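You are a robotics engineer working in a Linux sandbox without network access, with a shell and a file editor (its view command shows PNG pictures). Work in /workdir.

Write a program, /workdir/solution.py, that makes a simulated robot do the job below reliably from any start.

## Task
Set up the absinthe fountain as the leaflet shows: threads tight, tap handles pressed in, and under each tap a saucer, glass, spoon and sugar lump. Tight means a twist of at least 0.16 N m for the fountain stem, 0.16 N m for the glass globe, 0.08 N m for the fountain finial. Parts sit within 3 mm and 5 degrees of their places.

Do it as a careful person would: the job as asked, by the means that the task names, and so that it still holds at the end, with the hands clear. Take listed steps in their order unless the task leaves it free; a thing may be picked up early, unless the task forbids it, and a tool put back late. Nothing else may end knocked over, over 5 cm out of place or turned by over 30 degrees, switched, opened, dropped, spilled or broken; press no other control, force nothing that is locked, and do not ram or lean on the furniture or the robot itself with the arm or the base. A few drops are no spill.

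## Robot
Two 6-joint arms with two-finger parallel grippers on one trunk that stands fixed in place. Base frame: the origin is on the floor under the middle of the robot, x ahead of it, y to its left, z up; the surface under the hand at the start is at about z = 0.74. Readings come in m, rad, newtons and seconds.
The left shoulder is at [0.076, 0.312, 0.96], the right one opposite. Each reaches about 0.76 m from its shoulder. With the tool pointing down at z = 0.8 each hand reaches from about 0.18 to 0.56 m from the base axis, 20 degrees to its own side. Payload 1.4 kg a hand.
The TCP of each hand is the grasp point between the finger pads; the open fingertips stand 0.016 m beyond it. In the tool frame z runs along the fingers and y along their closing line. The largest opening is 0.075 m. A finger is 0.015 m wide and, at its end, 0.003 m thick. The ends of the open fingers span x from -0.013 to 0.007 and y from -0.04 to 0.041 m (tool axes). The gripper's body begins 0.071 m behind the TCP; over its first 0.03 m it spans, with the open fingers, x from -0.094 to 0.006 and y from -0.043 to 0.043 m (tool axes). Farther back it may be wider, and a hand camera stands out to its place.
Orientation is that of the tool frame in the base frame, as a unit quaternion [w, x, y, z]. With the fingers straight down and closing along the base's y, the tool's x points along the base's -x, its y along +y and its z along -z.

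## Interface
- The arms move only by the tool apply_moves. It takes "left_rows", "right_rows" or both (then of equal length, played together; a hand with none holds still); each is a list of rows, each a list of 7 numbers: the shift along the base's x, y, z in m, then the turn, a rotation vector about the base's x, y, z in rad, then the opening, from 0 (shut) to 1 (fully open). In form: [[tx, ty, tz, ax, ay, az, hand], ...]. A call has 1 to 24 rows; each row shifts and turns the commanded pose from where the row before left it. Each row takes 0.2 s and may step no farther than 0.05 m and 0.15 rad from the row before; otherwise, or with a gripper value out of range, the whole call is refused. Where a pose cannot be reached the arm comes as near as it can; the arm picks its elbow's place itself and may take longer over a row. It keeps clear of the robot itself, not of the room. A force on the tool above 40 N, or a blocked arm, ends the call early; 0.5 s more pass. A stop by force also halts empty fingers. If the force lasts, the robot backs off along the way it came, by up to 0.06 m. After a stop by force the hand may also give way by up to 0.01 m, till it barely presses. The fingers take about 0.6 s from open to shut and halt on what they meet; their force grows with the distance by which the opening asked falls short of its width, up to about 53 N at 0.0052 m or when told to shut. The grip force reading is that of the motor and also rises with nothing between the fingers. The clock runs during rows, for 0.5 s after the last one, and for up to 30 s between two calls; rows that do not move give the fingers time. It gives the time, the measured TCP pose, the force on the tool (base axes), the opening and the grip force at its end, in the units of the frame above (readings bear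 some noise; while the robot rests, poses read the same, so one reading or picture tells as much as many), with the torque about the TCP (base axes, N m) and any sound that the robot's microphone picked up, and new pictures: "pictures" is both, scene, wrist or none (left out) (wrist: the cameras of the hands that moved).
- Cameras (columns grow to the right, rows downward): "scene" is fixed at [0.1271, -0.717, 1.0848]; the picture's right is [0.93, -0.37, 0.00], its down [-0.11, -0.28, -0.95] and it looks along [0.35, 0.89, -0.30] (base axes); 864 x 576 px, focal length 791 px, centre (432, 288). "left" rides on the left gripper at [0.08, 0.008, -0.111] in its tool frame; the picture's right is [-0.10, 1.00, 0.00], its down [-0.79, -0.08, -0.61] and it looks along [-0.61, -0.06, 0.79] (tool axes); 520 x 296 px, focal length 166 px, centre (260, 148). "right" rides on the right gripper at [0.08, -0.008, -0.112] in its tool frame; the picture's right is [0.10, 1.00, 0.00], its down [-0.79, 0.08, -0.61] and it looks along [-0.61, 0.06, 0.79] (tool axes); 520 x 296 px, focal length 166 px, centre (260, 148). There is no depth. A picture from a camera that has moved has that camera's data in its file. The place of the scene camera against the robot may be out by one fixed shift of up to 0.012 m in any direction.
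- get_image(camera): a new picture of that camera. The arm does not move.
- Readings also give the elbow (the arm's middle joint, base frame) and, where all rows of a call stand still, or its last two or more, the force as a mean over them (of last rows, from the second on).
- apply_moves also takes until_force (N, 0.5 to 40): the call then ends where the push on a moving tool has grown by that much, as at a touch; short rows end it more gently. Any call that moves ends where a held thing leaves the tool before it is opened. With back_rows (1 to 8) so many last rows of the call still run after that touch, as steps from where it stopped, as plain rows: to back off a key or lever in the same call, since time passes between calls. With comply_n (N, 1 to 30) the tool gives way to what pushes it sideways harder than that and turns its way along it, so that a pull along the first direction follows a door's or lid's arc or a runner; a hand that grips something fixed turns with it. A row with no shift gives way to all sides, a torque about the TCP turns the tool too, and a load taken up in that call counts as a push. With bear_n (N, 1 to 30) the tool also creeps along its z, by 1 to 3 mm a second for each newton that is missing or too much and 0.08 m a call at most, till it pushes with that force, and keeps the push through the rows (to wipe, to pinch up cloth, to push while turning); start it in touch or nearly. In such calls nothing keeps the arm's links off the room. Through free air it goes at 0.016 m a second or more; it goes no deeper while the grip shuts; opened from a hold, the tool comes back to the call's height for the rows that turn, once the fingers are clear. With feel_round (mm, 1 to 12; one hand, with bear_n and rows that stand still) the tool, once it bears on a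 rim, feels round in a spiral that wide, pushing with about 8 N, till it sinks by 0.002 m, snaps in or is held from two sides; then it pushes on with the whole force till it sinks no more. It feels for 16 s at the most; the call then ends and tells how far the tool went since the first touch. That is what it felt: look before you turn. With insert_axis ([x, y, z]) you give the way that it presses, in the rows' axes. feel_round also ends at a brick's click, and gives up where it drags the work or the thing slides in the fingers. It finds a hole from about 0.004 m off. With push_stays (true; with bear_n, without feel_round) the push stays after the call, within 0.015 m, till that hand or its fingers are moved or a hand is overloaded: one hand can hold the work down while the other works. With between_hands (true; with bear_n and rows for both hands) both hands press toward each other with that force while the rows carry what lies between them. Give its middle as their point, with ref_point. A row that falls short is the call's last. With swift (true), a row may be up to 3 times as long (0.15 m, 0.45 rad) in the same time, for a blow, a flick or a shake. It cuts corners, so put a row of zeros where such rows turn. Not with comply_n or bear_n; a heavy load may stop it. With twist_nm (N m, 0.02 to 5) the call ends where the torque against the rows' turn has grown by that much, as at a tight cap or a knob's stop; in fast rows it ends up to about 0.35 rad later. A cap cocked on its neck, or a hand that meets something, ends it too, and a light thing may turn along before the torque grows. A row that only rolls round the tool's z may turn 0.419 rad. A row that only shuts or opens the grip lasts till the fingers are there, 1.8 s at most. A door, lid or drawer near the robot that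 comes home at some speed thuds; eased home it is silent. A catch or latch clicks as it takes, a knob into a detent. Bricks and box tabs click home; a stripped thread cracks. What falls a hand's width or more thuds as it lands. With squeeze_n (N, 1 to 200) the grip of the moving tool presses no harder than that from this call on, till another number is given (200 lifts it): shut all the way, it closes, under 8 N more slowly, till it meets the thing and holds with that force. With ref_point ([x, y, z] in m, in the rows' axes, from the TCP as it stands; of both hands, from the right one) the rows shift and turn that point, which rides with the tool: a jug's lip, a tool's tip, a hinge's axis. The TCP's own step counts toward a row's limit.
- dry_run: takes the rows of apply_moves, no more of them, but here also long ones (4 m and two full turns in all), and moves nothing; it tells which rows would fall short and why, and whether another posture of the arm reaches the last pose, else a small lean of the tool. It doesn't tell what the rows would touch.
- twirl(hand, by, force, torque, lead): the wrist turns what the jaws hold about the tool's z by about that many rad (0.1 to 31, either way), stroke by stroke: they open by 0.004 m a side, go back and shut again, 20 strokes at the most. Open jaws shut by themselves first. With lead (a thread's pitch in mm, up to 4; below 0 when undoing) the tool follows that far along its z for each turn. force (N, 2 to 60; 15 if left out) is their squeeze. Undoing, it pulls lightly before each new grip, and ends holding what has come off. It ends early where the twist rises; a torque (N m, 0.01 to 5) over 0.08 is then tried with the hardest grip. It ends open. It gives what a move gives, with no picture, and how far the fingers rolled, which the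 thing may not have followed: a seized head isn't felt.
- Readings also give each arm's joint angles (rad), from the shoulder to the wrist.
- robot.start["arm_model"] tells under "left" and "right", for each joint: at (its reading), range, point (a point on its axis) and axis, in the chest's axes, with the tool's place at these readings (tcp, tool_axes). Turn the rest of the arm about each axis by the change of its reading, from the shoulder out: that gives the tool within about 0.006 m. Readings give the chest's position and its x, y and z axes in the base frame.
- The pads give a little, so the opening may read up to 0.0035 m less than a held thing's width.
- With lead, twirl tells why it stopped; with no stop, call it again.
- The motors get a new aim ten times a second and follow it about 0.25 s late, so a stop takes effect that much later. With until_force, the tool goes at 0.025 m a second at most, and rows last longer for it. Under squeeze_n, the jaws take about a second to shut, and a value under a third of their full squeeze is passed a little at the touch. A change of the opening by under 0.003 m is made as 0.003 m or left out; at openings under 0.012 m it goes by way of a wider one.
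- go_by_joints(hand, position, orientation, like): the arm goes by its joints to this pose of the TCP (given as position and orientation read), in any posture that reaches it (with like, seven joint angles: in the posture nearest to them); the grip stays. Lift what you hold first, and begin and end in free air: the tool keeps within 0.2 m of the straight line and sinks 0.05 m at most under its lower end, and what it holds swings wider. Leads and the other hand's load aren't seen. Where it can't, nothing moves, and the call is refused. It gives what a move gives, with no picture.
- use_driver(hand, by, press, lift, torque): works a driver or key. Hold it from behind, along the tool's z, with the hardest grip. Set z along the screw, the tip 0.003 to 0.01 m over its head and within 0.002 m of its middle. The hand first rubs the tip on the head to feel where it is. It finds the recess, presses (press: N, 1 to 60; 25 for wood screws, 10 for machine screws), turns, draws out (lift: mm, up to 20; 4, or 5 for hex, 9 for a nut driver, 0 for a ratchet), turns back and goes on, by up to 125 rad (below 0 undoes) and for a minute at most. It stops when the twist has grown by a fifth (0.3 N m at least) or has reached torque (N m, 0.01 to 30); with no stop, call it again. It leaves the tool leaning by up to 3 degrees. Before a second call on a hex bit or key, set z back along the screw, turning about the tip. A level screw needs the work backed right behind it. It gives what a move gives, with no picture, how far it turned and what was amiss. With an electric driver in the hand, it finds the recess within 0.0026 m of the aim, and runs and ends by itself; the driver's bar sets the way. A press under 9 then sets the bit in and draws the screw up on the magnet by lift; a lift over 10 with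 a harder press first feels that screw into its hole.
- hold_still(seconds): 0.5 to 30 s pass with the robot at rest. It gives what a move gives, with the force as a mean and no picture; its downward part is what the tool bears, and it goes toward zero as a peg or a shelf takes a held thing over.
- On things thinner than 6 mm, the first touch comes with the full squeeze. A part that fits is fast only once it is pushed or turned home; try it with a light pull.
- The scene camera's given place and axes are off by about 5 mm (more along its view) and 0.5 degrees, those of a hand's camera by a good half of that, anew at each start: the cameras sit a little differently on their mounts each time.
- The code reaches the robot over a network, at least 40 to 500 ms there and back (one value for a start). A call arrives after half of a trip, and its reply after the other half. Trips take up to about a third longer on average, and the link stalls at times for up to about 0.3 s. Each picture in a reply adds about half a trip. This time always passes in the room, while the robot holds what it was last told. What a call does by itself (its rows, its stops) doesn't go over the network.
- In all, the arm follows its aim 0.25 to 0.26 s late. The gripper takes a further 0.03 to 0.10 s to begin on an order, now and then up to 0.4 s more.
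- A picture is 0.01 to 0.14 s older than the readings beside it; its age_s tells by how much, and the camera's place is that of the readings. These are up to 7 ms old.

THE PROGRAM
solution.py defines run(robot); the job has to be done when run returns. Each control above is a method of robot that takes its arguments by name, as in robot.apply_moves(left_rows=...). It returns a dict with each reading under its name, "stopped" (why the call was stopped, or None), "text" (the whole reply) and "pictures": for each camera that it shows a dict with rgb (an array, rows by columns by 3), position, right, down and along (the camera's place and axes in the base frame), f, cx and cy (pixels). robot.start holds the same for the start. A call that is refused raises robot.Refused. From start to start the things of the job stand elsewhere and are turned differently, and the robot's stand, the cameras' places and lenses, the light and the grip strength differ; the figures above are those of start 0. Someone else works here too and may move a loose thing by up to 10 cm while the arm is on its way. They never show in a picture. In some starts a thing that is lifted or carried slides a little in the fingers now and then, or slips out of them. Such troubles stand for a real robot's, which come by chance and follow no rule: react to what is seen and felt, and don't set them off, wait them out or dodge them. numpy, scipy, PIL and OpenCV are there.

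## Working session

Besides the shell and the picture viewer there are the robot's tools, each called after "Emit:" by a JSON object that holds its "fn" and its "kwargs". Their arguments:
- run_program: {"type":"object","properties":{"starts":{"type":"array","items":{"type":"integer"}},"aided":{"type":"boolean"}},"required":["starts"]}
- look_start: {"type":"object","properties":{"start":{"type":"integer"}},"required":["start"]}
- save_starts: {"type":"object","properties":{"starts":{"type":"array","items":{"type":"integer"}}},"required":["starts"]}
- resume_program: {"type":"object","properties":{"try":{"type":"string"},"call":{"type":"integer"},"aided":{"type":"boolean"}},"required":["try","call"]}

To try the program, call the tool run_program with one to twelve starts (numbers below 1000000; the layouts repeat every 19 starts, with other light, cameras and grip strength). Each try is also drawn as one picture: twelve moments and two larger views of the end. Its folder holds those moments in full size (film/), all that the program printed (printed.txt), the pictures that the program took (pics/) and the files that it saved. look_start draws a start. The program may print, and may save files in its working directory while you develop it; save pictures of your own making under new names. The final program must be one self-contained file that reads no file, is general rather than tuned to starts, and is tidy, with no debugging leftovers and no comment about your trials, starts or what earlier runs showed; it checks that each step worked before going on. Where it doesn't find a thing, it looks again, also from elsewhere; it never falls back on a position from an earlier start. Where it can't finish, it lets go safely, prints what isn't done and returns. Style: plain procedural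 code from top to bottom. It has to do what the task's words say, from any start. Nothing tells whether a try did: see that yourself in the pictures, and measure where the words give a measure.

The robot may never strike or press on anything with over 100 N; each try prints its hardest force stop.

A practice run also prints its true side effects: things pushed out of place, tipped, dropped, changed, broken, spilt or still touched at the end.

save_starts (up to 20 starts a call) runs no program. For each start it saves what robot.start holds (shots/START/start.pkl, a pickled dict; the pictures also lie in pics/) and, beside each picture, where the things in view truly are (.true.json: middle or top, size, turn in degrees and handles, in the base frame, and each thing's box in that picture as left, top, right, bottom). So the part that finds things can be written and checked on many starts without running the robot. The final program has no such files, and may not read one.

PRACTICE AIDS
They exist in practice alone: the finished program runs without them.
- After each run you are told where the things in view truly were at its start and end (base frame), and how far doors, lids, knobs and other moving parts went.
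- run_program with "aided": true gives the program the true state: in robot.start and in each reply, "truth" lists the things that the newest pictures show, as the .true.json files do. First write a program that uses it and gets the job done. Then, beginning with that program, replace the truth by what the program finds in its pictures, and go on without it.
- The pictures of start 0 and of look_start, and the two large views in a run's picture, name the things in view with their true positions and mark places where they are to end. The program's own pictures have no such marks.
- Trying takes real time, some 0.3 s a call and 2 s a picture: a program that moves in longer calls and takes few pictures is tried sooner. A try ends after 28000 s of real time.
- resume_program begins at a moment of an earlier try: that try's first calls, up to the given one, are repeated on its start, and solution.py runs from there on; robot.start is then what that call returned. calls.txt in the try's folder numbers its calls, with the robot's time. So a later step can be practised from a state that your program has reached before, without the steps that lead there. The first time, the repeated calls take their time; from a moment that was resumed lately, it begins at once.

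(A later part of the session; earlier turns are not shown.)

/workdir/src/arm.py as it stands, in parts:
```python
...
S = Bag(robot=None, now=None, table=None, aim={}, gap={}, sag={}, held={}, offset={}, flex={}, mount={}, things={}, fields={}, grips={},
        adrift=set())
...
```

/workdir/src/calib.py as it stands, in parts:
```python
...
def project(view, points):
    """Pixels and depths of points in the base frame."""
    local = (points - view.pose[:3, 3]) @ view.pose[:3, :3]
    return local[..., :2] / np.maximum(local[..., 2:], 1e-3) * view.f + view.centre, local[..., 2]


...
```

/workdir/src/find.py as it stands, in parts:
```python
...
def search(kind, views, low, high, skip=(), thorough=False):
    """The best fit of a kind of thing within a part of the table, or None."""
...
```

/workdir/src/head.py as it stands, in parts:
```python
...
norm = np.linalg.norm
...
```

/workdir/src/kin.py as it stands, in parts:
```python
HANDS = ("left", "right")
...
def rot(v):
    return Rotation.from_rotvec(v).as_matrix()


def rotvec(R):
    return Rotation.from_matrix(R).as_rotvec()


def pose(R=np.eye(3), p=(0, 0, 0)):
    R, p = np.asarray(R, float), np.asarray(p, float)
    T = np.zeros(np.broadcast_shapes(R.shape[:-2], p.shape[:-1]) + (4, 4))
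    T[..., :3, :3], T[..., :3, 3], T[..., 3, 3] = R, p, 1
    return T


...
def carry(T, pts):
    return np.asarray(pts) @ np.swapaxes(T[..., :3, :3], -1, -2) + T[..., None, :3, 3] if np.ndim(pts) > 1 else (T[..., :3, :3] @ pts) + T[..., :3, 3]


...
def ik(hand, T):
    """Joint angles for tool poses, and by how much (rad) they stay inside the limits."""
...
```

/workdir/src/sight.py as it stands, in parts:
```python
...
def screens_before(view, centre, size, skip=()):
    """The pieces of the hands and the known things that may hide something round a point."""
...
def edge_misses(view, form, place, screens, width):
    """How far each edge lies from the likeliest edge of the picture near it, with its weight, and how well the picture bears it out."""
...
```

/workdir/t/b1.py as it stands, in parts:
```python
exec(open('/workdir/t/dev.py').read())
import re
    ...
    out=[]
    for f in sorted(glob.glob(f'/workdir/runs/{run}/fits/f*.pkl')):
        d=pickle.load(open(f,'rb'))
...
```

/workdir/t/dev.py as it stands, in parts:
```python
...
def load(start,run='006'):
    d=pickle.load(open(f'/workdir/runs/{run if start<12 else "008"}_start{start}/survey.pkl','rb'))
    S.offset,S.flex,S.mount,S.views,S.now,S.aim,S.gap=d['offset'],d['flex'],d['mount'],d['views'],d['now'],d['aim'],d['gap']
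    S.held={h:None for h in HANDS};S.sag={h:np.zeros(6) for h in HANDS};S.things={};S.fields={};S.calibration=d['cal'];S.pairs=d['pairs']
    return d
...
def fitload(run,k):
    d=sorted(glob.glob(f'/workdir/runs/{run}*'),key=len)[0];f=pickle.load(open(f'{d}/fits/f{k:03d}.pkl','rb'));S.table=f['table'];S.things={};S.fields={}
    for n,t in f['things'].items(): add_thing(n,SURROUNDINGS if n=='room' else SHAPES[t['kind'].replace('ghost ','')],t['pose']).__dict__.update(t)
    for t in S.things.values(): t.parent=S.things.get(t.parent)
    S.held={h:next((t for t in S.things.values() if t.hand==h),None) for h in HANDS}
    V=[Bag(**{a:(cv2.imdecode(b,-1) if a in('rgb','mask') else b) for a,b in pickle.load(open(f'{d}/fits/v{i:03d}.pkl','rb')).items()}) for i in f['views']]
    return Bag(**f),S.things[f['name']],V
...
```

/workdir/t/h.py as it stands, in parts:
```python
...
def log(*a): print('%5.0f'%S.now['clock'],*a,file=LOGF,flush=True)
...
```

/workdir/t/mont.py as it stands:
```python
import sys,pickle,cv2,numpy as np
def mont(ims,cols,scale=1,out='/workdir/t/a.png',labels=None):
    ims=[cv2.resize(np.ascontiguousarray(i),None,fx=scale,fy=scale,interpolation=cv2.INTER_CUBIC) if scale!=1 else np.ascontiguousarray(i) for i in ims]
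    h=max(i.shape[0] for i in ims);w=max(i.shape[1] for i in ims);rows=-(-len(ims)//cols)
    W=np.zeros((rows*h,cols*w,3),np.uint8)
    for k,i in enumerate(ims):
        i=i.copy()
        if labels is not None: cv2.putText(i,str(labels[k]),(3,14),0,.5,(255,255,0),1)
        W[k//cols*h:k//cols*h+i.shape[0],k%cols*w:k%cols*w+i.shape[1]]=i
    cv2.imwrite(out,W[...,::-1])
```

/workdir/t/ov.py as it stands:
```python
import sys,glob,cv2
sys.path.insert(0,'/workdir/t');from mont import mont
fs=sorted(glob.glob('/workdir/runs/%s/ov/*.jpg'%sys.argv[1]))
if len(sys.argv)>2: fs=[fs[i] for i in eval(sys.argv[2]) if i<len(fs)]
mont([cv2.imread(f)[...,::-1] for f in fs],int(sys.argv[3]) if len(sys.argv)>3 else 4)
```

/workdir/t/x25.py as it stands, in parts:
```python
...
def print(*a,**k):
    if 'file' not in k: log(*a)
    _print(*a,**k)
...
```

```bash
cd /workdir; awk '/===== globe/{p=1} /===== handle 1/{p=0} p' runs/039_start19/log.txt | grep -v "\] place" | cut -c1-200 | sed -n '8,50p'; echo; awk '/===== handle 1/{p=1} p' runs/039_start20/log.txt | cut -c1-220 | head -32
```

```text
  774   settle blocked [-5.2 10.3  1.2] [-15.   13.   -1.8] F[ 1.9 -2.2 -2.9] M[-0.22, -0.04, -0.1] gap 66.6 grip 29
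  777   settle blocked [-7.9  7.5 -7.2] [-7.1  7.6 -6.1] F[ 0.6 -1.4 -2.7] M[-0.2, 0.07, -0.01] gap 66.6 grip 29
  780 TROUBLE the globe met something over its seat
  788   [71] hold globe d[-0.3 -0.2 -6.2] r[-0.  2.9 0. ] sup [43 13] [131 208]
  788   [72] align globe d[0.1 0.2 0. ] r[0. -0.  0.1] sup [41 12] [130 206]
  788   [74] align bar d[0.1 -0.1 -0.1] r[0. -0. -0.1] sup [ 0 61] [  0 175]
  804   [76] align globe d[-0.1 0.1 -0.4] r[0. 0.3 0.1] sup [32 14] [131 208]
  804   [78] align bar d[0.2 -0.1 0.1] r[0. -0.  0.1] sup [ 0 63] [  0 171]
  812   dab [0. 0. 0.] [ 0.6  0.6 -0. ] h 0.8 mouth 4.6 F[ 0.8  0.4 -3.7] M[-0.06, 0.04, -0.02] gap 66.6 grip 29
  815    #529 apply_moves stopped in row 22 (right hand): the arm was blocked; the commanded pose is now the measured one
  820   turned [-4.3 -1.7 -2.3] F[-2.1 -2.2 -0.2] M[0.22, -0.02, 0.04] gap 66.6 grip 29
  827   pulled [-8.8 -0.8 -3.7] F[ 2.5  1.4 -8.6] M[-0.17, -0.04, 0.01] gap 66.6 grip 29
  830   handed [-4.5 -0.8 -2.4] F[-2.4 -4.8 -0.1] M[-0.06, 0.01, -0.09] gap 66.6 grip 29
  834 checkpoint globe_started call 534 cpu 83
  834 ===== tighten globe left c6.6 [  0.    0.  136.1] 11 pitch 4
  870   stroke 0.02 0.05 0.07 0.04 0.04 [ 0.9 -1.5 -0.4] F[-1.  -1.1  0.4] M[-0.03, -0.07, 0.02] gap 65.5 grip 4
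  891   stroke 0.04 0.06 0.02 0.04 0.04 0.03 [ 0.7 -1.6 -0.1] F[-2.9  0.1 -0.1] M[0.0, -0.02, 0.02] gap 66.2 grip 5
  915   stroke 0.03 0.07 0.07 0.04 0.04 0.04 [ 1.  -1.6 -0.5] F[-1.9 -0.3  0.7] M[-0.03, -0.07, 0.03] gap 67.0 grip 6
  934   stroke 0.04 0.03 0.03 0.06 0.07 0.05 [ 0.6 -1.4  0.3] F[-0.9 -0.7 -0.6] M[-0.01, -0.05, 0.05] gap 67.0 grip 6
  953   stroke 0.05 0.06 0.07 0.02 0.04 0.04 [ 1.1 -2.   0.3] F[-2.4 -0.3  0.3] M[0.07, -0.03, 0.03] gap 67.0 grip 6
  972   stroke 0.04 -0.00 0.02 0.02 0.03 0.03 [ 1.  -2.3  0.1] F[-0.5 -0.5  0.9] M[-0.01, -0.01, 0.03] gap 66.2 grip 5
  990   stroke 0.03 0.05 0.05 0.05 0.06 0.02 [ 1.1 -1.7  0. ] F[-1.6 -1.   0.7] M[0.02, -0.03, 0.01] gap 65.5 grip 5
 1011   stroke 0.02 0.06 0.07 0.07 0.04 0.05 [ 0.5 -2.   0.3] F[0.1 0.4 0.1] M[0.02, -0.03, 0.05] gap 65.9 grip 6
 1033   stroke 0.05 0.07 0.02 0.05 0.05 0.06 [ 0.7 -1.6 -0.7] F[-1.9 -0.3  0.5] M[0.08, -0.11, 0.05] gap 66.2 grip 5
 1055   stroke 0.06 0.02 0.02 0.07 0.05 0.02 [ 0.6 -1.9 -0.7] F[-1.4  0.2  0.7] M[0.07, -0.14, 0.02] gap 67.0 grip 6
 1076    #670 apply_moves stopped in row 3 (left hand): the held thing left the tool; the commanded pose is now the measured one
 1079   stroke 0.02 0.18 0.02 0.43 -0.04 0.13 [ -5.4 -10.8  -3. ] F[-1.3 -0.5 -0.1] M[0.11, -0.09, 0.17] gap 64.4 grip 6
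 1088   settle blocked [  4.8 -12.5   3.7] [  4.4 -12.1   3.4] F[-2.6  5.3 -1.6] M[-0.02, -0.07, -0.13] gap 75.1 grip 0
 1095   stroke 0.13 0.38 [-2.1 13.9 -3.2] F[0.6 0.6 2.5] M[0.0, 0.14, 0.4] gap 64.8 grip 10
 1104   [83] inspect globe d[0.2 -0.5 0.4] r[0.4 0.3 -0. ] sup [16] [78]
 1104   [84] inspect bar d[0. 0. 0.] r[0. 0. 0.] sup [0] [0]
 1104   off [0.9 2.7 0.4] 0.5 deg
 1123   [85] inspect globe d[-0.6 -0.3 0. ] r[0.4 0.7 -0. ] sup [17  9  8 11] [ 77 221 192 237]
 1123   [87] inspect bar d[0.3 0.1 0.6] r[0.  0. -0.2] sup [ 0  9  7 17] [  0 132 130  61]
 1123   off [-0.2  2.8 -0.6] 0.8 deg
 1123 TROUBLE the plinth is not where it was put
 1167   [89] found 0.62 plinth d[-3.3 3. -0. ] r[-0.1 -0.1 -0.4] sup [55 49] [289 248]
 1193   [91] inspect globe d[0. 0. 0.] r[0. 0. 0.] sup [] []
 1193   [91] inspect bar d[0. 0. 0.] r[0. 0. 0.] sup [] []
 1193   off [ 1.   3.1 -0. ] 0.0 deg
 1212   [91] inspect globe d[-2.2 -3.  0.1] r[0.3 -0.3 0. ] sup [30 32 23] [236 212 230]
 1212   [93] inspect bar d[-0.7 0.4 -0.6] r[-0. -0. 0.] sup [55 22 28] [142  85 110]
 1212   off [-0.5 -0.3  0.7] 0.5 deg

 1267 ===== handle 1 left c5.6 at [ 0.  -2.  24.6] w22/44 p82/-6 to [489.4 132.2 980.2] final
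 1277   [101] place handle 1 d[1.1 -1.9 -0.1] r[0. 0. 2.] sup [50] [69]
 1280   [102] place handle 1 d[1.2 0.3 -0.3] r[0. 0.2 0.6] sup [39 40] [ 75 108]
 1287   [103] place handle 1 d[0.1 -0.3 -0.4] r[0.1 -0.2 -0.8] sup [39 42 47] [ 75 111 130]
 1293   shut, expected 21.6 F[-0.3 -0.   0.4] M[0.0, -0.02, 0.03] gap 23.2 grip 26
 1296   [104] hold handle 1 d[-0.1 0.  0.3] r[-0.  0.1 0. ] sup [43] [116]
 1313   [105] hold handle 1 d[1.2 0.3 -2.1] r[-0.  0.8 0.1] sup [46 15] [125  44]
 1313   [106] align handle 1 d[0.2 0.1 -0.3] r[-0.  0.3 0. ] sup [46 18] [125  47]
 1313   [108] align bar d[1.3 0.1 -1.3] r[-0.1 0. -1.6] sup [38 13] [214 121]
 1319   [110] align handle 1 d[0.7 -0. -1.4] r[-0.  0.7 0. ] sup [41 20] [118  41]
 1319   [112] align bar d[-0.9 -0.  0.1] r[-0. -0. -0.6] sup [43 13] [199 103]
 1327   dab [0. 0. 0.] [-0.8  0.4  0. ] h 6.1 mouth 9.7 F[0.2 0.2 1.2] M[0.04, 0.05, -0.03] gap 23.2 grip 26
 1328   at 0.0 [ 0.2 -0.3  4.6] F[-0.7  0.1  1.1] M[0.04, 0.0, -0.01] gap 23.2 grip 26
 1333   press 15.6 [ 1.  -0.3  8.7] F[ 0.9 -1.   2.4] M[-0.03, 0.01, -0.01] gap 23.2 grip 26
 1339   press 18.72 [ 0.9 -0.8  8.6] F[-0.2 -0.4  0.6] M[0.01, -0.07, -0.02] gap 23.2 grip 26
 1339    #897 apply_moves stopped in row 13 (left hand): the arm was blocked; the commanded pose is now the measured one
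 1342   press 22.099999999999998 [ 0.7 -4.3 16.8] F[0.5 0.2 2.3] M[0.01, 0.11, 0.06] gap 23.2 grip 26
 1342    #898 apply_moves stopped in row 11 (left hand): the arm was blocked; the commanded pose is now the measured one
 1345   press 26.0 [ 2.1 -5.5  4.7] F[-0.6  0.7 -0.6] M[0.02, -0.15, 0.01] gap 23.2 grip 30
 1345    #899 apply_moves heard: thud
 1349   [114] inspect handle 1 d[0.2 1.3 -3.6] r[-0.9 -0.1 1. ] sup [25  9] [52 90]
 1349   [116] inspect bar d[-0.1 0.  0.5] r[-0. -0.  0.5] sup [ 7 10] [179  90]
 1349   off [-0.8  1.5 -4.1] 1.0 deg
 1367   [118] inspect handle 1 d[0.2 0.4 -4.5] r[-1.3 0.6 1.4] sup [22 10 16  8  8] [46 65 51 43 74]
 1367   [120] inspect bar d[-0.4 0.2 1.2] r[-0.1 0. -0.6] sup [ 7  9 18 16 15] [184  90 174  79 173]
 1367   off [ 1.2  0.3 -5.8] 2.4 deg
 1367 TROUBLE the plinth is not where it was put
 1418   [122] found 0.54 plinth d[-2.1 2.6 0.5] r[-0.2 -0.2 -1.9] sup [50 46 38 55] [297 296 294 308]
 1446   [123] place bar d[-1.3 2.2 -1.6] r[0. 0. 1.5] sup [56 38 38] [151 109 140]
 1446   [124] inspect handle 1 d[0. 0. 0.] r[0. 0. 0.] sup [] []
 1446   [124] inspect bar d[0. 0. 0.] r[0. 0. 0.] sup [] []
 1446   off [-0.3  0.3  0. ] 0.0 deg
```

```bash
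cd /workdir; for d in runs/03[0-9]_start*; do grep -h "===== handle.*final\|  press\|snap\|  at 0.0" $d/log.txt 2>/dev/null | awk -v d=${d#runs/} '/===== handle/{printf "\n%s %s %s %s %s %s:", d,$5,$6,$8 $9 $10 $11,$(NF-6),$(NF-5); on=1} /at 0.0/&&on{printf " at%s",$6} /press/{printf " P%.0f[%s %s %s]",$3,$4 $5,$6,$7} /snap/{printf " SNAP"; on=0}' ; done | cut -c1-200; echo; cat t/c3.py; python3 t/c3.py 039_start19 right 808 828 | cut -c1-200
```

```text
030_start3 right c5.1 [0.2.25.1] w22/36 p74/1: at-0.5 SNAP P15[[1.3 -0.3 -1.4]] P24[[1.8 0. -1.4]] P34[[-1.90.6 -8.7] F[-2.2]
031_start3 right c4.7 [0.2.21.4] w22/44 p70/6: at2.9] P10[[0.7 -0.6 -0.2]] P13[[-1.30.9 2.4] F[-1.5] SNAP P18[[-0.0. -0.8] F[-0.9]
031_start3 left c6.1 [0.2.21.4] w22/44 p68/6: at-1. P10[[-0.2-0.1 1.8] F[1.2] P13[[1.70.4 1.6] F[-0.9] SNAP P18[[-0.2-0.4 0.1] F[] SNAP
039_start19 right c4.5 [0.2.22.1] w22/44 p75/-1: at1.8] SNAP P16[[-1.6-0.4 -1.1] F[-0.1]
039_start19 left c6.2 [0.2.22.1] w22/44 p76/-1: at0.3] SNAP P16[[0.10.2 0.2] F[-0.8]
039_start20 left c5.6 [0.-2.24.6] w22/44 p82/-6: at-0.3 P16[[1. -0.3 8.7]] P19[[0.9 -0.8 8.6]] P22[[0.7 -4.3 16.8]] P26[[2.1 -5.5 4.7]]
039_start22 right c4.4 [0.2.22.8] w22/44 p73/3: at2.5] SNAP P16[[0.20. 0.1] F[-0.1]
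039_start22 right c3.8 [0.2.24.9] w22/44 p-2/-2: at-0. SNAP P16[[0.7 -0.5 -1.6]]
039_start22 left c6.2 [0.2.22.8] w22/44 p72/3: at-2.1] SNAP P16[[0.5 0.3 -0.2]]
039_start24 right c4.6 [0.2.23.1] w22/44 p73/1: SNAP P16[[-0.90.2 -0.4] F[-1.1]
039_start24 left c6.3 [0.2.23.1] w22/44 p74/1: SNAP P16[[0.5 -1.1 2.6]]
039_start26 right c4.8 [0.2.23.4] w22/36 p73/2: at1.2] SNAP P16[[0.2 -0.2 -0.5]]
039_start26 right c4.6 [0.2.23.4] w22/36 p71/2: at6. SNAP P16[[0.3 0.3 -1.3]]
039_start32 right c4.4 [0.2.23.8] p73/2 to: at-0. SNAP P16[[0.1 -0.4 -0.9]]
039_start32 left c7.1 [0.-2.21.5] w22/29 p53/22: at1.5] P16[[-0.20.1 0. ]] SNAP P19[[-1.61.4 -1.5] F[0.7]

exec(open('t/dev.py').read())
run,hand,t0,t1=sys.argv[1],sys.argv[2],float(sys.argv[3]),float(sys.argv[4])
c=pickle.load(open(f'runs/{run}/cp_stock.pkl','rb'));S.offset,S.flex=c['offset'],c['flex']
print('low',Q_LOW,'high',Q_HIGH,'offset',S.offset[hand])
for n,name,k,o,aim_ in pickle.load(open(f'runs/{run}/calls.pkl','rb')):
    if name=='apply_moves' and t0<=o['clock']<=t1 and hand+'_rows' in k:
        T=aim_[hand]
        for r in k[hand+'_rows']: T=pose(rot(r[3:6])@T[:3,:3],T[:3,3]+r[:3])
        q=np.array(o[hand+'_joint angles'])[JOINTS];a=ik(hand,T)[0]
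        print(n,'%.0f'%o['clock'],len(k[hand+'_rows']),'q',q.round(2),'tau',((q-a)*STIFFNESS).round(1),'F',o[hand+'_force'],'M',o[hand+'_moment'])
low [-2.583 -1.535  0.035 -1.535  0.035 -2.059] high [3.019 2.059 3.054 1.535 3.106 2.059] offset [-0.001 -0.004  0.004 -0.072 -0.035  0.011]
524 809 2 q [ 0.76  0.81  0.91 -0.16  1.03  0.03] tau [ 0.1  2.5  1.9  1.   0.  -0. ] F [1.0, 1.3, -4.2] M [-0.08, 0.03, -0.02]
525 810 2 q [ 0.76  0.82  0.91 -0.17  1.03  0.03] tau [-0.   2.5  1.6  1.   0.  -0. ] F [-0.3, -0.9, -3.4] M [-0.04, 0.0, 0.03]
526 811 2 q [ 0.76  0.81  0.92 -0.18  1.03  0.03] tau [-0.   2.3  1.6  1.   0.  -0. ] F [0.2, 0.8, -4.0] M [-0.08, 0.01, 0.03]
527 812 2 q [ 0.76  0.81  0.93 -0.19  1.03  0.03] tau [ 0.1  2.2  1.8  0.9  0.  -0. ] F [0.8, 0.4, -3.7] M [-0.06, 0.04, -0.02]
529 820 22 q [ 0.85  0.7   1.11 -0.22  1.39  0.  ] tau [-0.3 -3.6 -2.2 -1.2 -0.2 -0.1] F [-2.1, -2.2, -0.2] M [0.22, -0.02, 0.04]
530 824 14 q [ 0.97  0.77  0.96 -0.12  1.9   0.01] tau [ 0.2 -0.1  3.7  1.4  0.3  0.4] F [-6.5, -9.2, -7.5] M [0.48, 0.09, -0.01]
531 827 14 q [ 1.07  0.87  0.81 -0.09  2.31 -0.02] tau [-0.4  2.3  7.3  1.9 -0.3  0.3] F [2.5, 1.4, -8.6] M [-0.17, -0.04, 0.01]
```

```bash
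cd /workdir; cat > t/b2.py <<'EOF'
exec(open('t/dev.py').read())
for run in ['039_start%d'%k for k in (19,20,22,24,26,32)]+['030_start3']:
  try: c=pickle.load(open(f'runs/{run}/cp_stock.pkl','rb'));S.offset,S.flex=c['offset'],c['flex']
  except Exception: pass
  for n,name,k,o,aim_ in pickle.load(open(f'runs/{run}/calls.pkl','rb')):
    for hand in HANDS:
      if name=='apply_moves' and hand+'_rows' in k and len(k[hand+'_rows'])==24:
        T=aim_[hand];P=[]
        for r in k[hand+'_rows']: T=pose(rot(r[3:6])@T[:3,:3],T[:3,3]+r[:3]);P.append(T)
        P=np.array(P)
        if norm(P[10]-P[13])<1e-6 and norm(P[10]-P[0])>.01:
            d=P[11,:3,3]-aim_[hand][:3,3];q0=ik(hand,aim_[hand])[0];q1,room=ik(hand,P[11])
            print(run,n,hand,'depth %.0f'%(norm(d)*1000),(d*1000).round(),'rot %.2f'%norm(rotvec(P[11,:3,:3]@aim_[hand][:3,:3].T)),'q1',q1.round(2),o.get('stopped'))
EOF
python3 t/b2.py | cut -c1-200
```

```text
039_start19 810 right depth 124 [ -15.  -31. -119.] rot 0.42 q1 [ 1.14  1.    1.36 -0.32  2.81 -0.  ] None
039_start19 913 left depth 163 [ -71.  -16. -146.] rot 0.57 q1 [-0.22  0.02  2.81 -0.68  1.24 -0.03] None
039_start20 895 left depth 153 [ -44.   29. -144.] rot 0.55 q1 [ 0.53  0.3   2.65 -0.98  2.07 -0.11] None
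039_start20 896 left depth 172 [ -59.   38. -157.] rot 0.63 q1 [ 0.53  0.32  2.66 -0.91  2.08 -0.11] None
039_start20 897 left depth 202 [ -78.   50. -180.] rot 0.74 q1 [ 0.53  0.34  2.68 -0.82  2.08 -0.1 ] stopped in row 13 (left hand): the arm was blocked; the commanded pose is now the measured one
039_start20 898 left depth 239 [ -99.   68. -207.] rot 0.91 q1 [ 0.52  0.36  2.7  -0.73  2.08 -0.11] stopped in row 11 (left hand): the arm was blocked; the commanded pose is now the measured one
039_start22 788 right depth 126 [ -13.  -25. -122.] rot 0.41 q1 [ 1.19  0.98  1.31 -0.17  2.78  0.2 ] None
039_start22 857 right depth 127 [ -11.  -29. -123.] rot 0.42 q1 [ 1.18  1.    1.36 -0.46  2.82  0.01] None
039_start22 945 left depth 159 [ -66.  -21. -143.] rot 0.56 q1 [-0.32 -0.16  2.87 -0.58  1.21 -0.04] None
039_start24 735 right depth 136 [ -19.  -34. -130.] rot 0.45 q1 [ 1.08  0.88  1.59 -0.45  2.67 -0.01] None
039_start24 986 left depth 173 [ -74.   -2. -156.] rot 0.58 q1 [-0.04 -0.03  2.81 -0.63  1.54 -0.03] None
039_start26 1057 right depth 96 [-12. -29. -91.] rot 0.39 q1 [ 1.2   0.44  2.2  -0.65  2.74  0.01] None
039_start26 1133 right depth 117 [  -6.  -25. -114.] rot 0.40 q1 [ 1.33  1.04  1.24 -0.31  2.87 -0.01] None
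039_start32 1091 right depth 105 [  -9.  -20. -103.] rot 0.37 q1 [ 1.28  0.79  1.61 -0.36  2.78  0.19] None
039_start32 1186 left depth 142 [ -81.  -16. -116.] rot 0.51 q1 [-0.26 -0.56  2.67  0.34  1.34 -0.1 ] None
039_start32 1187 left depth 160 [ -99.  -21. -123.] rot 0.59 q1 [-0.26 -0.55  2.69  0.41  1.34 -0.1 ] None
030_start3 560 right depth 122 [ -11.  -26. -118.] rot 0.40 q1 [ 1.19  1.    1.34 -0.36  2.83  0.09] None
030_start3 561 right depth 177 [ -22.  -53. -168.] rot 0.62 q1 [ 1.19  1.07  1.39 -0.23  2.83  0.09] None
030_start3 562 right depth 248 [ -39.  -94. -226.] rot 0.88 q1 [ 1.19  1.15  1.44 -0.08  2.82  0.09] stopped in row 10 (right hand): the arm was blocked; the commanded pose is now the measured one
```

```bash
cd /workdir; python3 t/ov.py 039_start20 "[105,106,107,108,109,110,111,112,113,114,115,116,117,118,119,120]" 4; ls runs/039_start20/
```

```text
calls.pkl
calls.txt
cp_bar.pkl
cp_end.pkl
cp_globe.pkl
cp_globe_started.pkl
cp_stem.pkl
cp_stem_started.pkl
cp_stock.pkl
cp_washer.pkl
film
film.png
fits
log.txt
ov
pics
printed.txt
solution.py
views.pkl
watch
```

View /workdir/t/a.png

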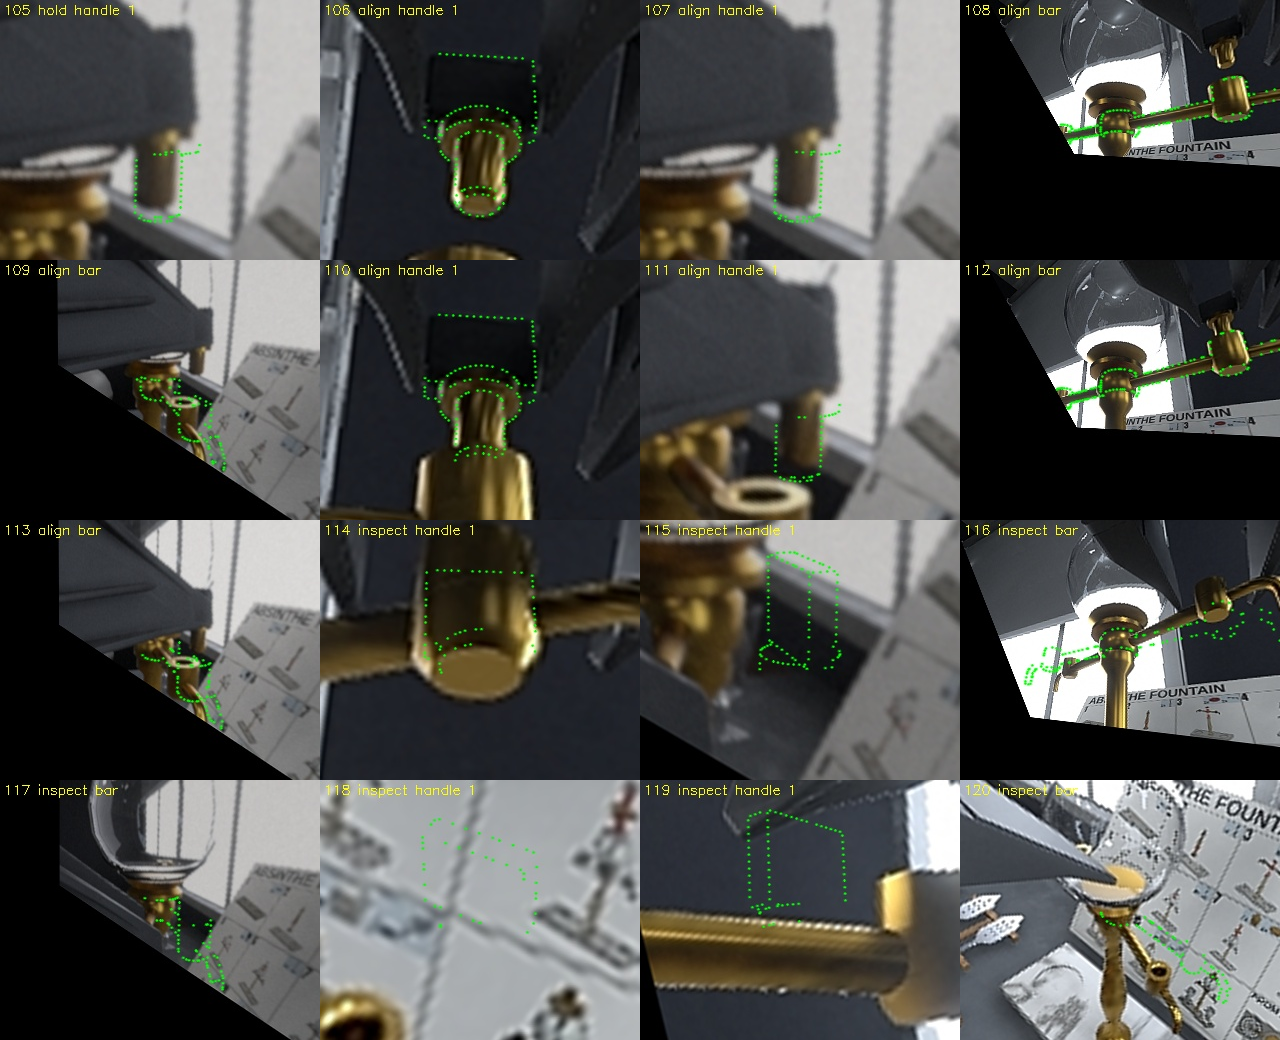

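```bash
cd /workdir; cat > t/b3.py <<'EOF'
import re,glob,sys,numpy as np,collections
np.set_printoptions(precision=1,suppress=True)
R=collections.defaultdict(list)
for d in sorted(sum([glob.glob(f'/workdir/runs/{r}*') for r in sys.argv[1:]],[])):
    cur=None
    for l in open(d+'/log.txt'):
        m=re.search(r'===== (\w+).*final',l)
        if '=====' in l: cur=m and dict(k=m.group(1),d=np.zeros(3),n=0,run=d.split('start')[1])
        if not cur: continue
        m=re.search(r'\] (hold|align) %s\S* ?\w* d\[(.*?)\]'%cur['k'],l)
        if m and 'again' not in l: cur['d']+=np.array(m.group(2).split(),float)
        if ' dab ' in l: cur['n']+=1
        m=re.search(r'at 0.0 \[(.*?)\]',l) or re.search(r'crept \[(.*?)\]',l)
        if m: cur['h']=float(m.group(1).split()[2])
        if 'inspect' in l or 'turned' in l or 'TROUBLE' in l or '_started' in l:
            if cur['n'] or 'h' in cur: R[cur['k']].append('%s%s n%d h%s'%(cur['run'],str(cur['d'].round().astype(int)).replace('  ',' ').replace('[ ','['),cur['n'],cur.get('h','-')))
            cur=None
for k,v in R.items(): print(k,'; '.join(v))
EOF
python3 t/b3.py 039
```

```text
stem 19[0 0 0] n1 h2.8; 20[-2 0 1] n1 h0.7; 22[0 0 -2] n2 h1.6; 24[2 1 -5] n3 h-; 26[0 -2 -2] n2 h1.6; 32[0 0 -3] n1 h0.3
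bar 19[1 0 0] n1 h-0.3; 20[0 0 0] n1 h0.2; 22[0 -1 0] n1 h-0.2; 24[0 0 -1] n1 h-0.9; 26[0 0 0] n7 h-; 32[0 0 0] n1 h-0.4
washer 19[-1 0 1] n1 h-; 20[-2 0 3] n1 h-0.4; 22[-2 0 1] n1 h1.7; 24[-1 0 1] n1 h0.0; 26[1 0 3] n1 h-; 32[0 0 0] n1 h0.0
handle 19[0 -1 0] n1 h1.8; 19[0 0 -1] n3 h0.3; 20[2 0 -4] n1 h4.6; 22[-1 -1 -1] n1 h2.5; 22[0 -1 -1] n1 h1.8; 22[-1 -1 1] n1 h-2.1; 24[-1 -1 1] n1 h-; 24[1 0 3] n7 h-; 26[1 0 0] n1 h1.2; 26[1 0 -2] n3 h6.0; 32[-1 -1 1] n7 h-; 32[0 0 2] n1 h1.5
guard 19[-1 1 -2] n1 h-2.2; 19[1 0 -1] n1 h-2.0; 22[0 -1 0] n1 h-1.2; 24[1 1 -4] n1 h-1.4; 26[1 0 -1] n1 h0.0; 32[0 0 -1] n1 h3.8; 32[-1 -1 2] n1 h-0.0
finial 19[-1 0 0] n1 h-; 22[1 0 0] n1 h-; 24[1 0 -4] n1 h-; 26[1 0 -2] n1 h-; 32[1 0 0] n1 h-
lid 19[1 -1 -2] n2 h0.5; 22[-1 -1 1] n1 h0.4; 24[0 0 -2] n1 h0.2; 26[0 0 0] n3 h-; 32[0 -1 2] n1 h-0.4
saucer 19[-1 -1 -4] n0 h-1.8; 19[-2 -2 1] n0 h-0.5; 22[0 2 -1] n0 h-1.5; 22[-2 -2 -1] n0 h-0.1; 24[1 2 -1] n0 h-2.1; 24[-1 2 1] n0 h-1.4; 26[-2 1 -3] n0 h-1.8; 26[-1 -1 -4] n0 h-0.4; 32[0 0 -2] n0 h-1.1; 32[0 -2 -2] n0 h-0.5
glass 19[0 0 6] n0 h1.8; 19[-2 0 8] n0 h3.4; 19[1 0 -2] n0 h2.5; 24[-4 -1 1] n0 h2.5; 24[-4 -1 4] n0 h1.8; 24[-2 0 0] n0 h4.7
spoon 19[-1 1 2] n0 h0.9; 19[0 0 1] n0 h0.8; 22[-1 0 2] n0 h0.6; 22[-1 0 1] n0 h1.8; 24[4 0 2] n0 h0.1; 24[0 0 0] n0 h0.1; 24[0 0 0] n0 h0.4
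sugar 19[1 0 -1] n0 h-0.0; 19[0 0 -2] n0 h0.8; 22[1 0 -2] n0 h-0.2; 22[1 0 0] n0 h-0.2; 22[0 -2 -1] n0 h-0.6; 24[0 0 0] n0 h-1.0; 24[1 1 -2] n0 h-0.4
globe 20[-4 -1 6] n7 h-; 22[-3 0 3] n1 h-; 32[-1 1 7] n7 h-
```

```bash
cd /workdir; sed -n 1,135p src/find.py
```

```text
PAINTED = {GOLD: GOLD, WOOD: WOOD, RED: RED, BLUE: BLUE, BLACK: BLACK, WHITE: WHITE, STEEL: WHITE}


def on_table(x, y, yaw, rest):
    return S.table @ pose(axis_turn(2, yaw), np.stack(np.broadcast_arrays(x, y, 0), -1)) @ rest


def up():
    return S.table[:3, 2]


def horizontal(vector):
    return vector - (vector @ up()) * up()


def middle(thing):
    return carry(world_pose(thing), thing.shape.centre)


def grid_over(low, high, step):
    return [np.arange(a, b + step / 2, step) for a, b in zip(low, high)]


def level_warp(view, image, xs, ys, height):
    """What a picture shows at the cells of a level grid over the table, and how far ahead these lie."""
    M = (inv(view.pose) @ S.table)[:3] @ np.array([[xs[1] - xs[0], 0, xs[0]], [0, ys[1] - ys[0], ys[0]], [0, 0, height], [0, 0, 1]])
    H = np.array([[view.f, 0, view.centre[0]], [0, view.f, view.centre[1]], [0, 0, 1]]) @ M
    depth = np.float32(M[2, 0] * np.arange(len(xs)) + M[2, 2]) + np.float32(M[2, 1] * np.arange(len(ys)))[:, None]
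    return cv2.warpPerspective(image, H, (len(xs), len(ys)), flags=cv2.INTER_LINEAR | cv2.WARP_INVERSE_MAP), depth


def cover(mask, view, piece, place):
    pixels, depth = project(view, carry(place @ piece.place, piece.skin[::len(piece.skin) // 500 + 1, :3]))
    if (depth > 0.02).sum() > 3:
        outline = cv2.convexHull(np.int32(pixels[depth > 0.02].round()))
        cv2.polylines(cv2.fillConvexPoly(mask, outline, 1), [outline], True, 1, 3)
    return mask


def open_view(view, paint=None, skip=()):
    """The pixels that show neither an arm nor a known thing of that paint."""
    mask = view.mask.copy()
    pixels, depth = project(view, view.arm[:, :3])
    for (u, v), d, r in zip(pixels[depth > 0.05], depth[depth > 0.05], view.arm[depth > 0.05, 3]):
        cv2.circle(mask, (int(u), int(v)), int(r / d * view.f), 1, -1)
    for thing in S.things.values():
        for piece in thing.shape.pieces:
            if thing.name not in skip and not thing.lost and paint is not None and PAINTED.get(piece.material) == paint:
                cover(mask, view, piece, place_in(view, thing))
    return np.float32(mask == 0)


def paint_layers(views, paint, xs, ys, heights, skip):
    """For each height, how well the pictures agree that the cells of a grid have that paint."""
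    sums = np.zeros((len(heights), len(ys), len(xs), 2), np.float32)
    leaflet = S.things.get("leaflet")
    board = inv(leaflet.pose @ leaflet.shape.pieces[0].place) @ S.table if leaflet else np.eye(4)
    behind = [board[0, 0] * xs + board[0, 1] * ys[:, None] + board[0, 2] * height + board[0, 3] > 0 for height in heights]
    for view in views:
        free = open_view(view, paint, skip)
        screen = cover(np.zeros_like(free), view, leaflet.shape.pieces[0], leaflet.pose) if leaflet else 0 * free
        image = np.dstack([np.float32(likeness(view, np.float32(view.rgb), paint)) * free, free, screen])
        for total, height, far in zip(sums, heights, behind):
            seen, depth = level_warp(view, image, xs, ys, height)
            total += seen[..., :2] * ((depth > 0.04) * (1 - far * seen[..., 2]) / (depth * depth + 0.02))[..., None]
    return sums[..., 0] / (sums[..., 1] + 4)


def yaws_of(form, rest, step):
    upright = rest[2, 2] > 0.999
    if upright and form.folds == 0:
        return np.zeros(1)
    span = 2 * np.pi / (form.folds if upright else 1)
    return np.linspace(0, span, int(np.clip(span * form.size / step, 6, 72)), endpoint=False)


def best_cells(scores, yaws, xs, ys, rest, apart, count):
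    """The places at the highest peaks of scores that are given for each yaw and cell."""
    top = scores.max(0)
    rows, columns = np.nonzero(top == ndimage.maximum_filter(top, 2 * int(apart / (xs[1] - xs[0])) + 1))
    found = []
    for k in np.argsort(-top[rows, columns])[:count]:
        i, j = rows[k], columns[k]
        found.append((float(top[i, j]), on_table(xs[j], ys[i], yaws[scores[:, i, j].argmax()], rest)))
    return found


def paint_scan(form, rest, views, low, high, skip=()):
    """Likely places of a shape on the table, going by its colours."""
    cell = np.clip(form.size / 22, 0.003, 0.007)
    xs, ys = grid_over(low - form.size / 2, high + form.size / 2, cell)
    side = np.arange(-int(form.size / cell) - 4, int(form.size / cell) + 5) * cell
    flat = np.stack(np.meshgrid(side, side), -1).reshape(-1, 2)
    yaws = yaws_of(form, rest, 2.2 * cell)
    scores = np.zeros((len(yaws), len(ys), len(xs)), np.float32)
    heights = carry(rest, form.skin)[:, 2]
    shown = form.normals @ rest[2, :3] > -0.3
    paints = {PAINTED[m] for m in set(form.paints) if m in PAINTED and (form.paints == m).mean() > 0.03}
    for paint in paints:
        pieces = [p for p in form.pieces if PAINTED.get(p.material) == paint]
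        own = shown & np.isin(form.paints, [p.material for p in pieces])
        levels = np.unique(np.round(np.percentile(heights[own], (15, 40, 65, 90)) / 0.003)) * 0.003
        away = np.array([pieces_distance(pieces, carry(inv(rest), np.c_[flat, np.full(len(flat), z)])) for z in levels])
        inside, around = away < 0.53 * cell, (away > 1.3 * cell) & (away < 3.7 * cell)
        masks = np.float32(inside / inside.sum() - 0.8 * around / around.sum()).reshape(len(levels), len(side), -1)
        for layer, mask in zip(paint_layers(views, paint, xs, ys, levels, skip), masks):
            for score, yaw in zip(scores, yaws):
                turn = cv2.getRotationMatrix2D((len(side) // 2,) * 2, -np.degrees(yaw), 1)
                score += cv2.filter2D(layer, -1, cv2.warpAffine(mask, turn, mask.shape)) / len(paints)
    scores[:, :, (xs < low[0]) | (xs > high[0])] = -1
    scores[:, (ys < low[1]) | (ys > high[1])] = -1
    return best_cells(scores, yaws, xs, ys, rest, min(form.size / 2, 0.02), 5)


def edge_field(view):
    """For eight directions, how much more of an edge each pixel is near than its surroundings are; last, if it is in view."""
    if id(view) not in S.fields:
        image = cv2.GaussianBlur(np.float32(view.rgb), (0, 0), 0.6)
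        gx, gy = cv2.Sobel(image, -1, 1, 0) / 8, cv2.Sobel(image, -1, 0, 1) / 8
        xx, yy, xy, light = (cv2.transform(x, THIRDS[None]) for x in (gx * gx, gy * gy, gx * gy, image))
        free, fields = open_view(view), []
        strength = free * (xx + yy) / (xx + yy + (0.5 * view.grain + 0.03 * (light + 20)) ** 2)
        for angle in np.float32(np.arange(8) * np.pi / 4):
            along = np.square(np.square(0.5 + ((xx - yy) * np.cos(angle) + 2 * xy * np.sin(angle)) / (2 * (xx + yy) + 1e-6)))
            near = cv2.GaussianBlur(cv2.dilate(strength * along, np.ones((3, 3))), (0, 0), 1.05)
            fields.append(near - 0.8 * cv2.blur(near, (19, 19)))
        S.fields[id(view)] = view, np.int8(100 * free * np.array(fields + [free]))
    return S.fields[id(view)][1]


def edge_scores(view, form, place, shifts, most=40):
    """How well a picture shows a shape's edges when it is shifted from a place, and how much of them it could show."""
    edges = edges_in(view, form, place, most=most)
    if len(edges.points) <= 8:
        return np.zeros((2,) + shifts.shape[:-1])
```

```bash
cd /workdir; sed -n 135,145p src/find.py; cat > t/b4.py <<'EOF'
exec(open('/workdir/t/dev.py').read())
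import copy
np.set_printoptions(precision=1,suppress=True,linewidth=200)
def best_shift(v,form,place,skip):
    sc=screens_before(v,carry(place,form.centre),form.size+.01,skip);res=[]
    depth=project(v,carry(place,form.centre)[None])[1][0];step=0.0015*v.f/depth;c0=v.centre.copy()
    for a,b in product(range(-3,4),range(-3,4)):
        v.centre=c0+step*np.array([a,b]);s=edge_misses(v,form,place,sc,0.0003)
        res.append((s.support if s else 0,a*1.5,b*1.5))
    v.centre=c0;return max(res),res[24][0],depth
for st in (19,20,22,24,26,32):
    run='039_start%d'%st;seen=set()
    for f in sorted(glob.glob(f'/workdir/runs/{run}/fits/f*.pkl')):
        d=pickle.load(open(f,'rb'));k=int(f[-7:-4])
        if d['what']=='align' and d['hand'] and len(d['views'])==2 and d['name'].split()[0] in sys.argv[1:]:
            F,th,V=fitload(run,k);G,par,_=fitload(run,k+2);v=V[1]
            a=best_shift(v,th.shape,v.tools[F.hand]@F.place,[th.name]);b=best_shift(v,par.shape,G.place,[par.name])
            print(st,k,th.name,'D%.0f'%(a[2]*1000),'%.2f>%.2f %s'%(a[1],a[0][0],a[0][1:]),'| %.2f>%.2f %s'%(b[1],b[0][0],b[0][1:]))
EOF
time python3 t/b4.py handle
```

```text
        return np.zeros((2,) + shifts.shape[:-1])
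    pixels = project(view, edges.points + shifts[..., None, :])[0]
    u, v = np.moveaxis(np.clip(np.rint(pixels), 0, 2 * view.centre).astype(int), -1, 0)
    turn = np.rint(np.arctan2(edges.across[:, 1], edges.across[:, 0]) * 8 / np.pi).astype(int) % 8
    return np.array([edge_field(view)[turn, v, u].sum(-1), edge_field(view)[8, v, u].sum(-1)])


def edge_scan(form, rest, views, low, high, skip=()):
    """Likely places of a shape on the table, going by its edges."""
    step = np.clip(form.size / 10, 0.002, 0.004)
    xs, ys = grid_over(low, high, step)
19 106 handle 1 D159 0.41>0.41 (0.0, 0.0) | 0.44>0.44 (0.0, 0.0)
19 110 handle 1 D159 0.37>0.37 (0.0, 0.0) | 0.44>0.44 (0.0, 0.0)
19 127 handle 2 D313 0.00>0.00 (4.5, 4.5) | 0.36>0.37 (1.5, 1.5)
19 131 handle 2 D313 0.00>0.00 (4.5, 4.5) | 0.35>0.36 (1.5, 1.5)
20 106 handle 1 D121 0.18>0.28 (1.5, 3.0) | 0.13>0.16 (4.5, -4.5)
20 110 handle 1 D121 0.20>0.27 (1.5, 4.5) | 0.13>0.18 (4.5, -4.5)
22 90 handle 1 D312 0.00>0.00 (4.5, 4.5) | 0.46>0.50 (0.0, 1.5)
22 94 handle 1 D316 0.00>0.00 (4.5, 4.5) | 0.50>0.55 (0.0, 1.5)
22 111 handle 1 D302 0.00>0.29 (1.5, 1.5) | 0.45>0.58 (0.0, 1.5)
22 115 handle 1 D301 0.22>0.28 (-3.0, 0.0) | 0.52>0.57 (0.0, 1.5)
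22 134 handle 2 D283 0.26>0.27 (1.5, 0.0) | 0.32>0.38 (1.5, 0.0)
22 138 handle 2 D283 0.19>0.26 (1.5, -1.5) | 0.32>0.36 (1.5, 0.0)
24 89 handle 1 D354 0.39>0.39 (0.0, 0.0) | 0.59>0.59 (0.0, 0.0)
24 93 handle 1 D352 0.31>0.31 (0.0, 0.0) | 0.55>0.57 (-1.5, 3.0)
24 112 handle 2 D302 0.20>0.22 (-1.5, -3.0) | 0.43>0.44 (0.0, -1.5)
24 116 handle 2 D302 0.20>0.21 (-1.5, -1.5) | 0.43>0.47 (0.0, -1.5)
24 121 handle 2 D293 0.19>0.26 (0.0, -1.5) | 0.35>0.35 (0.0, -1.5)
24 125 handle 2 D294 0.16>0.23 (0.0, -4.5) | 0.30>0.31 (0.0, -1.5)
24 130 handle 2 D300 0.20>0.27 (4.5, 0.0) | 0.46>0.46 (0.0, 0.0)
24 134 handle 2 D297 0.13>0.34 (4.5, -3.0) | 0.49>0.49 (0.0, 0.0)
26 136 handle 1 D347 0.18>0.20 (-1.5, 1.5) | 0.34>0.40 (-1.5, 3.0)
26 140 handle 1 D346 0.24>0.30 (1.5, 0.0) | 0.40>0.44 (-1.5, 1.5)
26 153 handle 2 D117 0.28>0.50 (-1.5, 0.0) | 0.18>0.38 (-4.5, 0.0)
26 157 handle 2 D121 0.26>0.40 (0.0, 1.5) | 0.20>0.37 (-3.0, 0.0)
32 115 handle 1 D330 0.25>0.25 (0.0, 0.0) | 0.56>0.56 (0.0, 0.0)
32 119 handle 1 D326 0.21>0.39 (-4.5, -1.5) | 0.50>0.53 (0.0, -1.5)
32 124 handle 1 D277 0.31>0.31 (0.0, 0.0) | 0.44>0.46 (0.0, -1.5)
32 128 handle 1 D276 0.30>0.30 (0.0, 0.0) | 0.47>0.47 (0.0, 0.0)
32 151 handle 2 D328 0.21>0.22 (-3.0, 3.0) | 0.35>0.39 (0.0, -1.5)
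32 155 handle 2 D330 0.21>0.22 (0.0, -1.5) | 0.34>0.40 (0.0, -1.5)
real	0m10.568s
user	0m10.286s
sys	0m0.156s
```

```bash
cd /workdir; awk '/===== handle 2/{p=1} /checkpoint handle2/{p=0} p' runs/039_start24/log.txt | sed 's/F\[.*//' | cut -c1-130 | sed -n '9,60p'; python3 t/ov.py 039_start24 "[112,113,114,115,116,117,118,119,130,131,132,133]" 4
```

```text
 1241 ===== handle 2 left c6.3 at [ 0.   2.  23.1] w22/44 p74/1 to [480.7 315.6 976.9] final
 1260   [107] place handle 2 d[-1.4 -0.9 -0. ] r[0.1 -0.  0.7] sup [42] [75]
 1266   [108] place handle 2 d[-0.1 -0.3 -0.1] r[0.1 -0. -0.5] sup [43 44] [ 77 107]
 1272   [109] place handle 2 d[0.2 0. -0.1] r[0.1 -0.1 0.4] sup [43 42 40] [ 73 107 127]
 1275   shut, expected 21.6 
 1277   [110] hold handle 2 d[-0.5 0.3 -0.2] r[-0.  0.2 0.2] sup [47] [115]
 1295   [111] hold handle 2 d[2.8 -0.3 1.7] r[-0.  0.3 -0.2] sup [33 17] [122  24]
 1295   [112] align handle 2 d[-0.3 -0.2 1.1] r[0. -0.7 -0.1] sup [34 23] [114  23]
 1295   [114] align bar d[0.5 -1.5 -1.3] r[-0.1 -0. -1.4] sup [44 40] [174 147]
 1303   [116] align handle 2 d[-0.5 -0.2 0.8] r[0. -0.2 -0.3] sup [33 20] [116  23]
 1303   [118] align bar d[0.5 0.3 0.3] r[0. 0. 0.2] sup [44 43] [176 135]
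 1311   dab [0. 0. 0.] [ 0.   0.1 -0. ] h 12.0 mouth 9.7 
 1320   dab [ 0.9 -0.4 -0. ] [ 0.8 -0.6 -0. ] h 12.1 mouth 9.7 
 1329   dab [-1.5 -0.7  0. ] [-0.3 -0.4  0. ] h 12.1 mouth 9.7 
 1338   dab [-0.3  1.5  0. ] [ 0.7  1.8 -0. ] h 12.1 mouth 9.7 
 1342   dab [-1.5 -0.7  0. ] [-1.4 -0.3  0. ] h 15.1 mouth 9.7 
 1351   dab [-0.3 -2.4  0. ] [-0.6 -2.4  0. ] h 12.1 mouth 9.7 
 1359   dab [ 2.1  0.3 -0. ] [ 2.3  0.4 -0.1] h 11.9 mouth 9.7 
 1366 TROUBLE the handle 2 did not go in
 1381   [120] hold handle 2 d[-0.2 -0.1 0.1] r[-0.  0.1 -0.2] sup [34 19] [117  21]
 1381   [121] align handle 2 d[-0.2 -0.1 0.2] r[-0.  0.2 -0.2] sup [35 19] [118  21]
 1381   [123] align bar d[-0. -0.6 0.3] r[-0.1 -0. -0.9] sup [46 34] [177 138]
 1386   [125] align handle 2 d[-0.1 -0.2 0. ] r[0.  0.2 -0.2] sup [35 16] [112  26]
 1386   [127] align bar d[0.6 0.2 0. ] r[0. -0. -0.2] sup [45 30] [178 135]
 1392   dab [0. 0. 0.] [ 0.1 -0.3 -0. ] h 12.4 mouth 9.7 
 1398   dab [-0.9  0.9  0. ] [-0.7  0.4  0. ] h 12.4 mouth 9.7 
 1408   dab [-0.9 -1.6  0. ] [ 0.1 -2.2  0. ] h 12.4 mouth 9.7 
 1417   dab [ 1.1  0.9 -0. ] [ 0.3  1.  -0. ] h 12.4 mouth 9.7 
 1425   dab [-1.8 -0.4  0. ] [-1.6 -1.   0. ] h 12.4 mouth 9.7 
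 1436   dab [ 1.6 -0.3 -0. ] [ 2.5 -0.5 -0.1] h 11.7 mouth 9.7 
 1444   dab [-0.7  2.2  0. ] [ 0.7  2.8 -0. ] h 12.2 mouth 9.7 
 1451 TROUBLE the handle 2 did not go in
 1467   [129] hold handle 2 d[0.2 -0. -0.2] r[0.  0.1 -0.1] sup [35 16] [112  22]
 1467   [130] align handle 2 d[-0.1 -0.  0.2] r[-0.  0. -0.1] sup [35 19] [116  19]
 1467   [132] align bar d[0.3 -0.9 0. ] r[-0.  0.  2.2] sup [47 45] [167 152]
 1473   [134] align handle 2 d[0.2 0. -0.3] r[0.  0.1 -0. ] sup [36 11] [106  17]
 1473   [136] align bar d[0.1 0.1 0.4] r[-0. -0. -0.1] sup [45 49] [172 147]
 1481   dab [0. 0. 0.] [-0.  -0.4  0. ] h 11.7 mouth 9.7 
 1491   dab [ 0.1  1.2 -0. ] [ 0.7  1.2 -0. ] h 11.7 mouth 9.7 
 1502   dab [ 1.6 -0.6 -0. ] [ 0.4 -0.5 -0. ] h -0.3 mouth 9.7 
 1502    #986 apply_moves heard: snap
 1507   press 15.6 [ 0.5 -1.1  2.6] 
 1512   [138] inspect handle 2 d[-4.1 0.9 -0.4] r[-0.6 -0.1 1.9] sup [39 28] [65 28]
 1512   [140] inspect bar d[0.1 0.2 -0.1] r[0.1 -0.  1.5] sup [47 49] [166 139]
 1512   off [-0.9  0.2 -0.4] 0.7 deg
```

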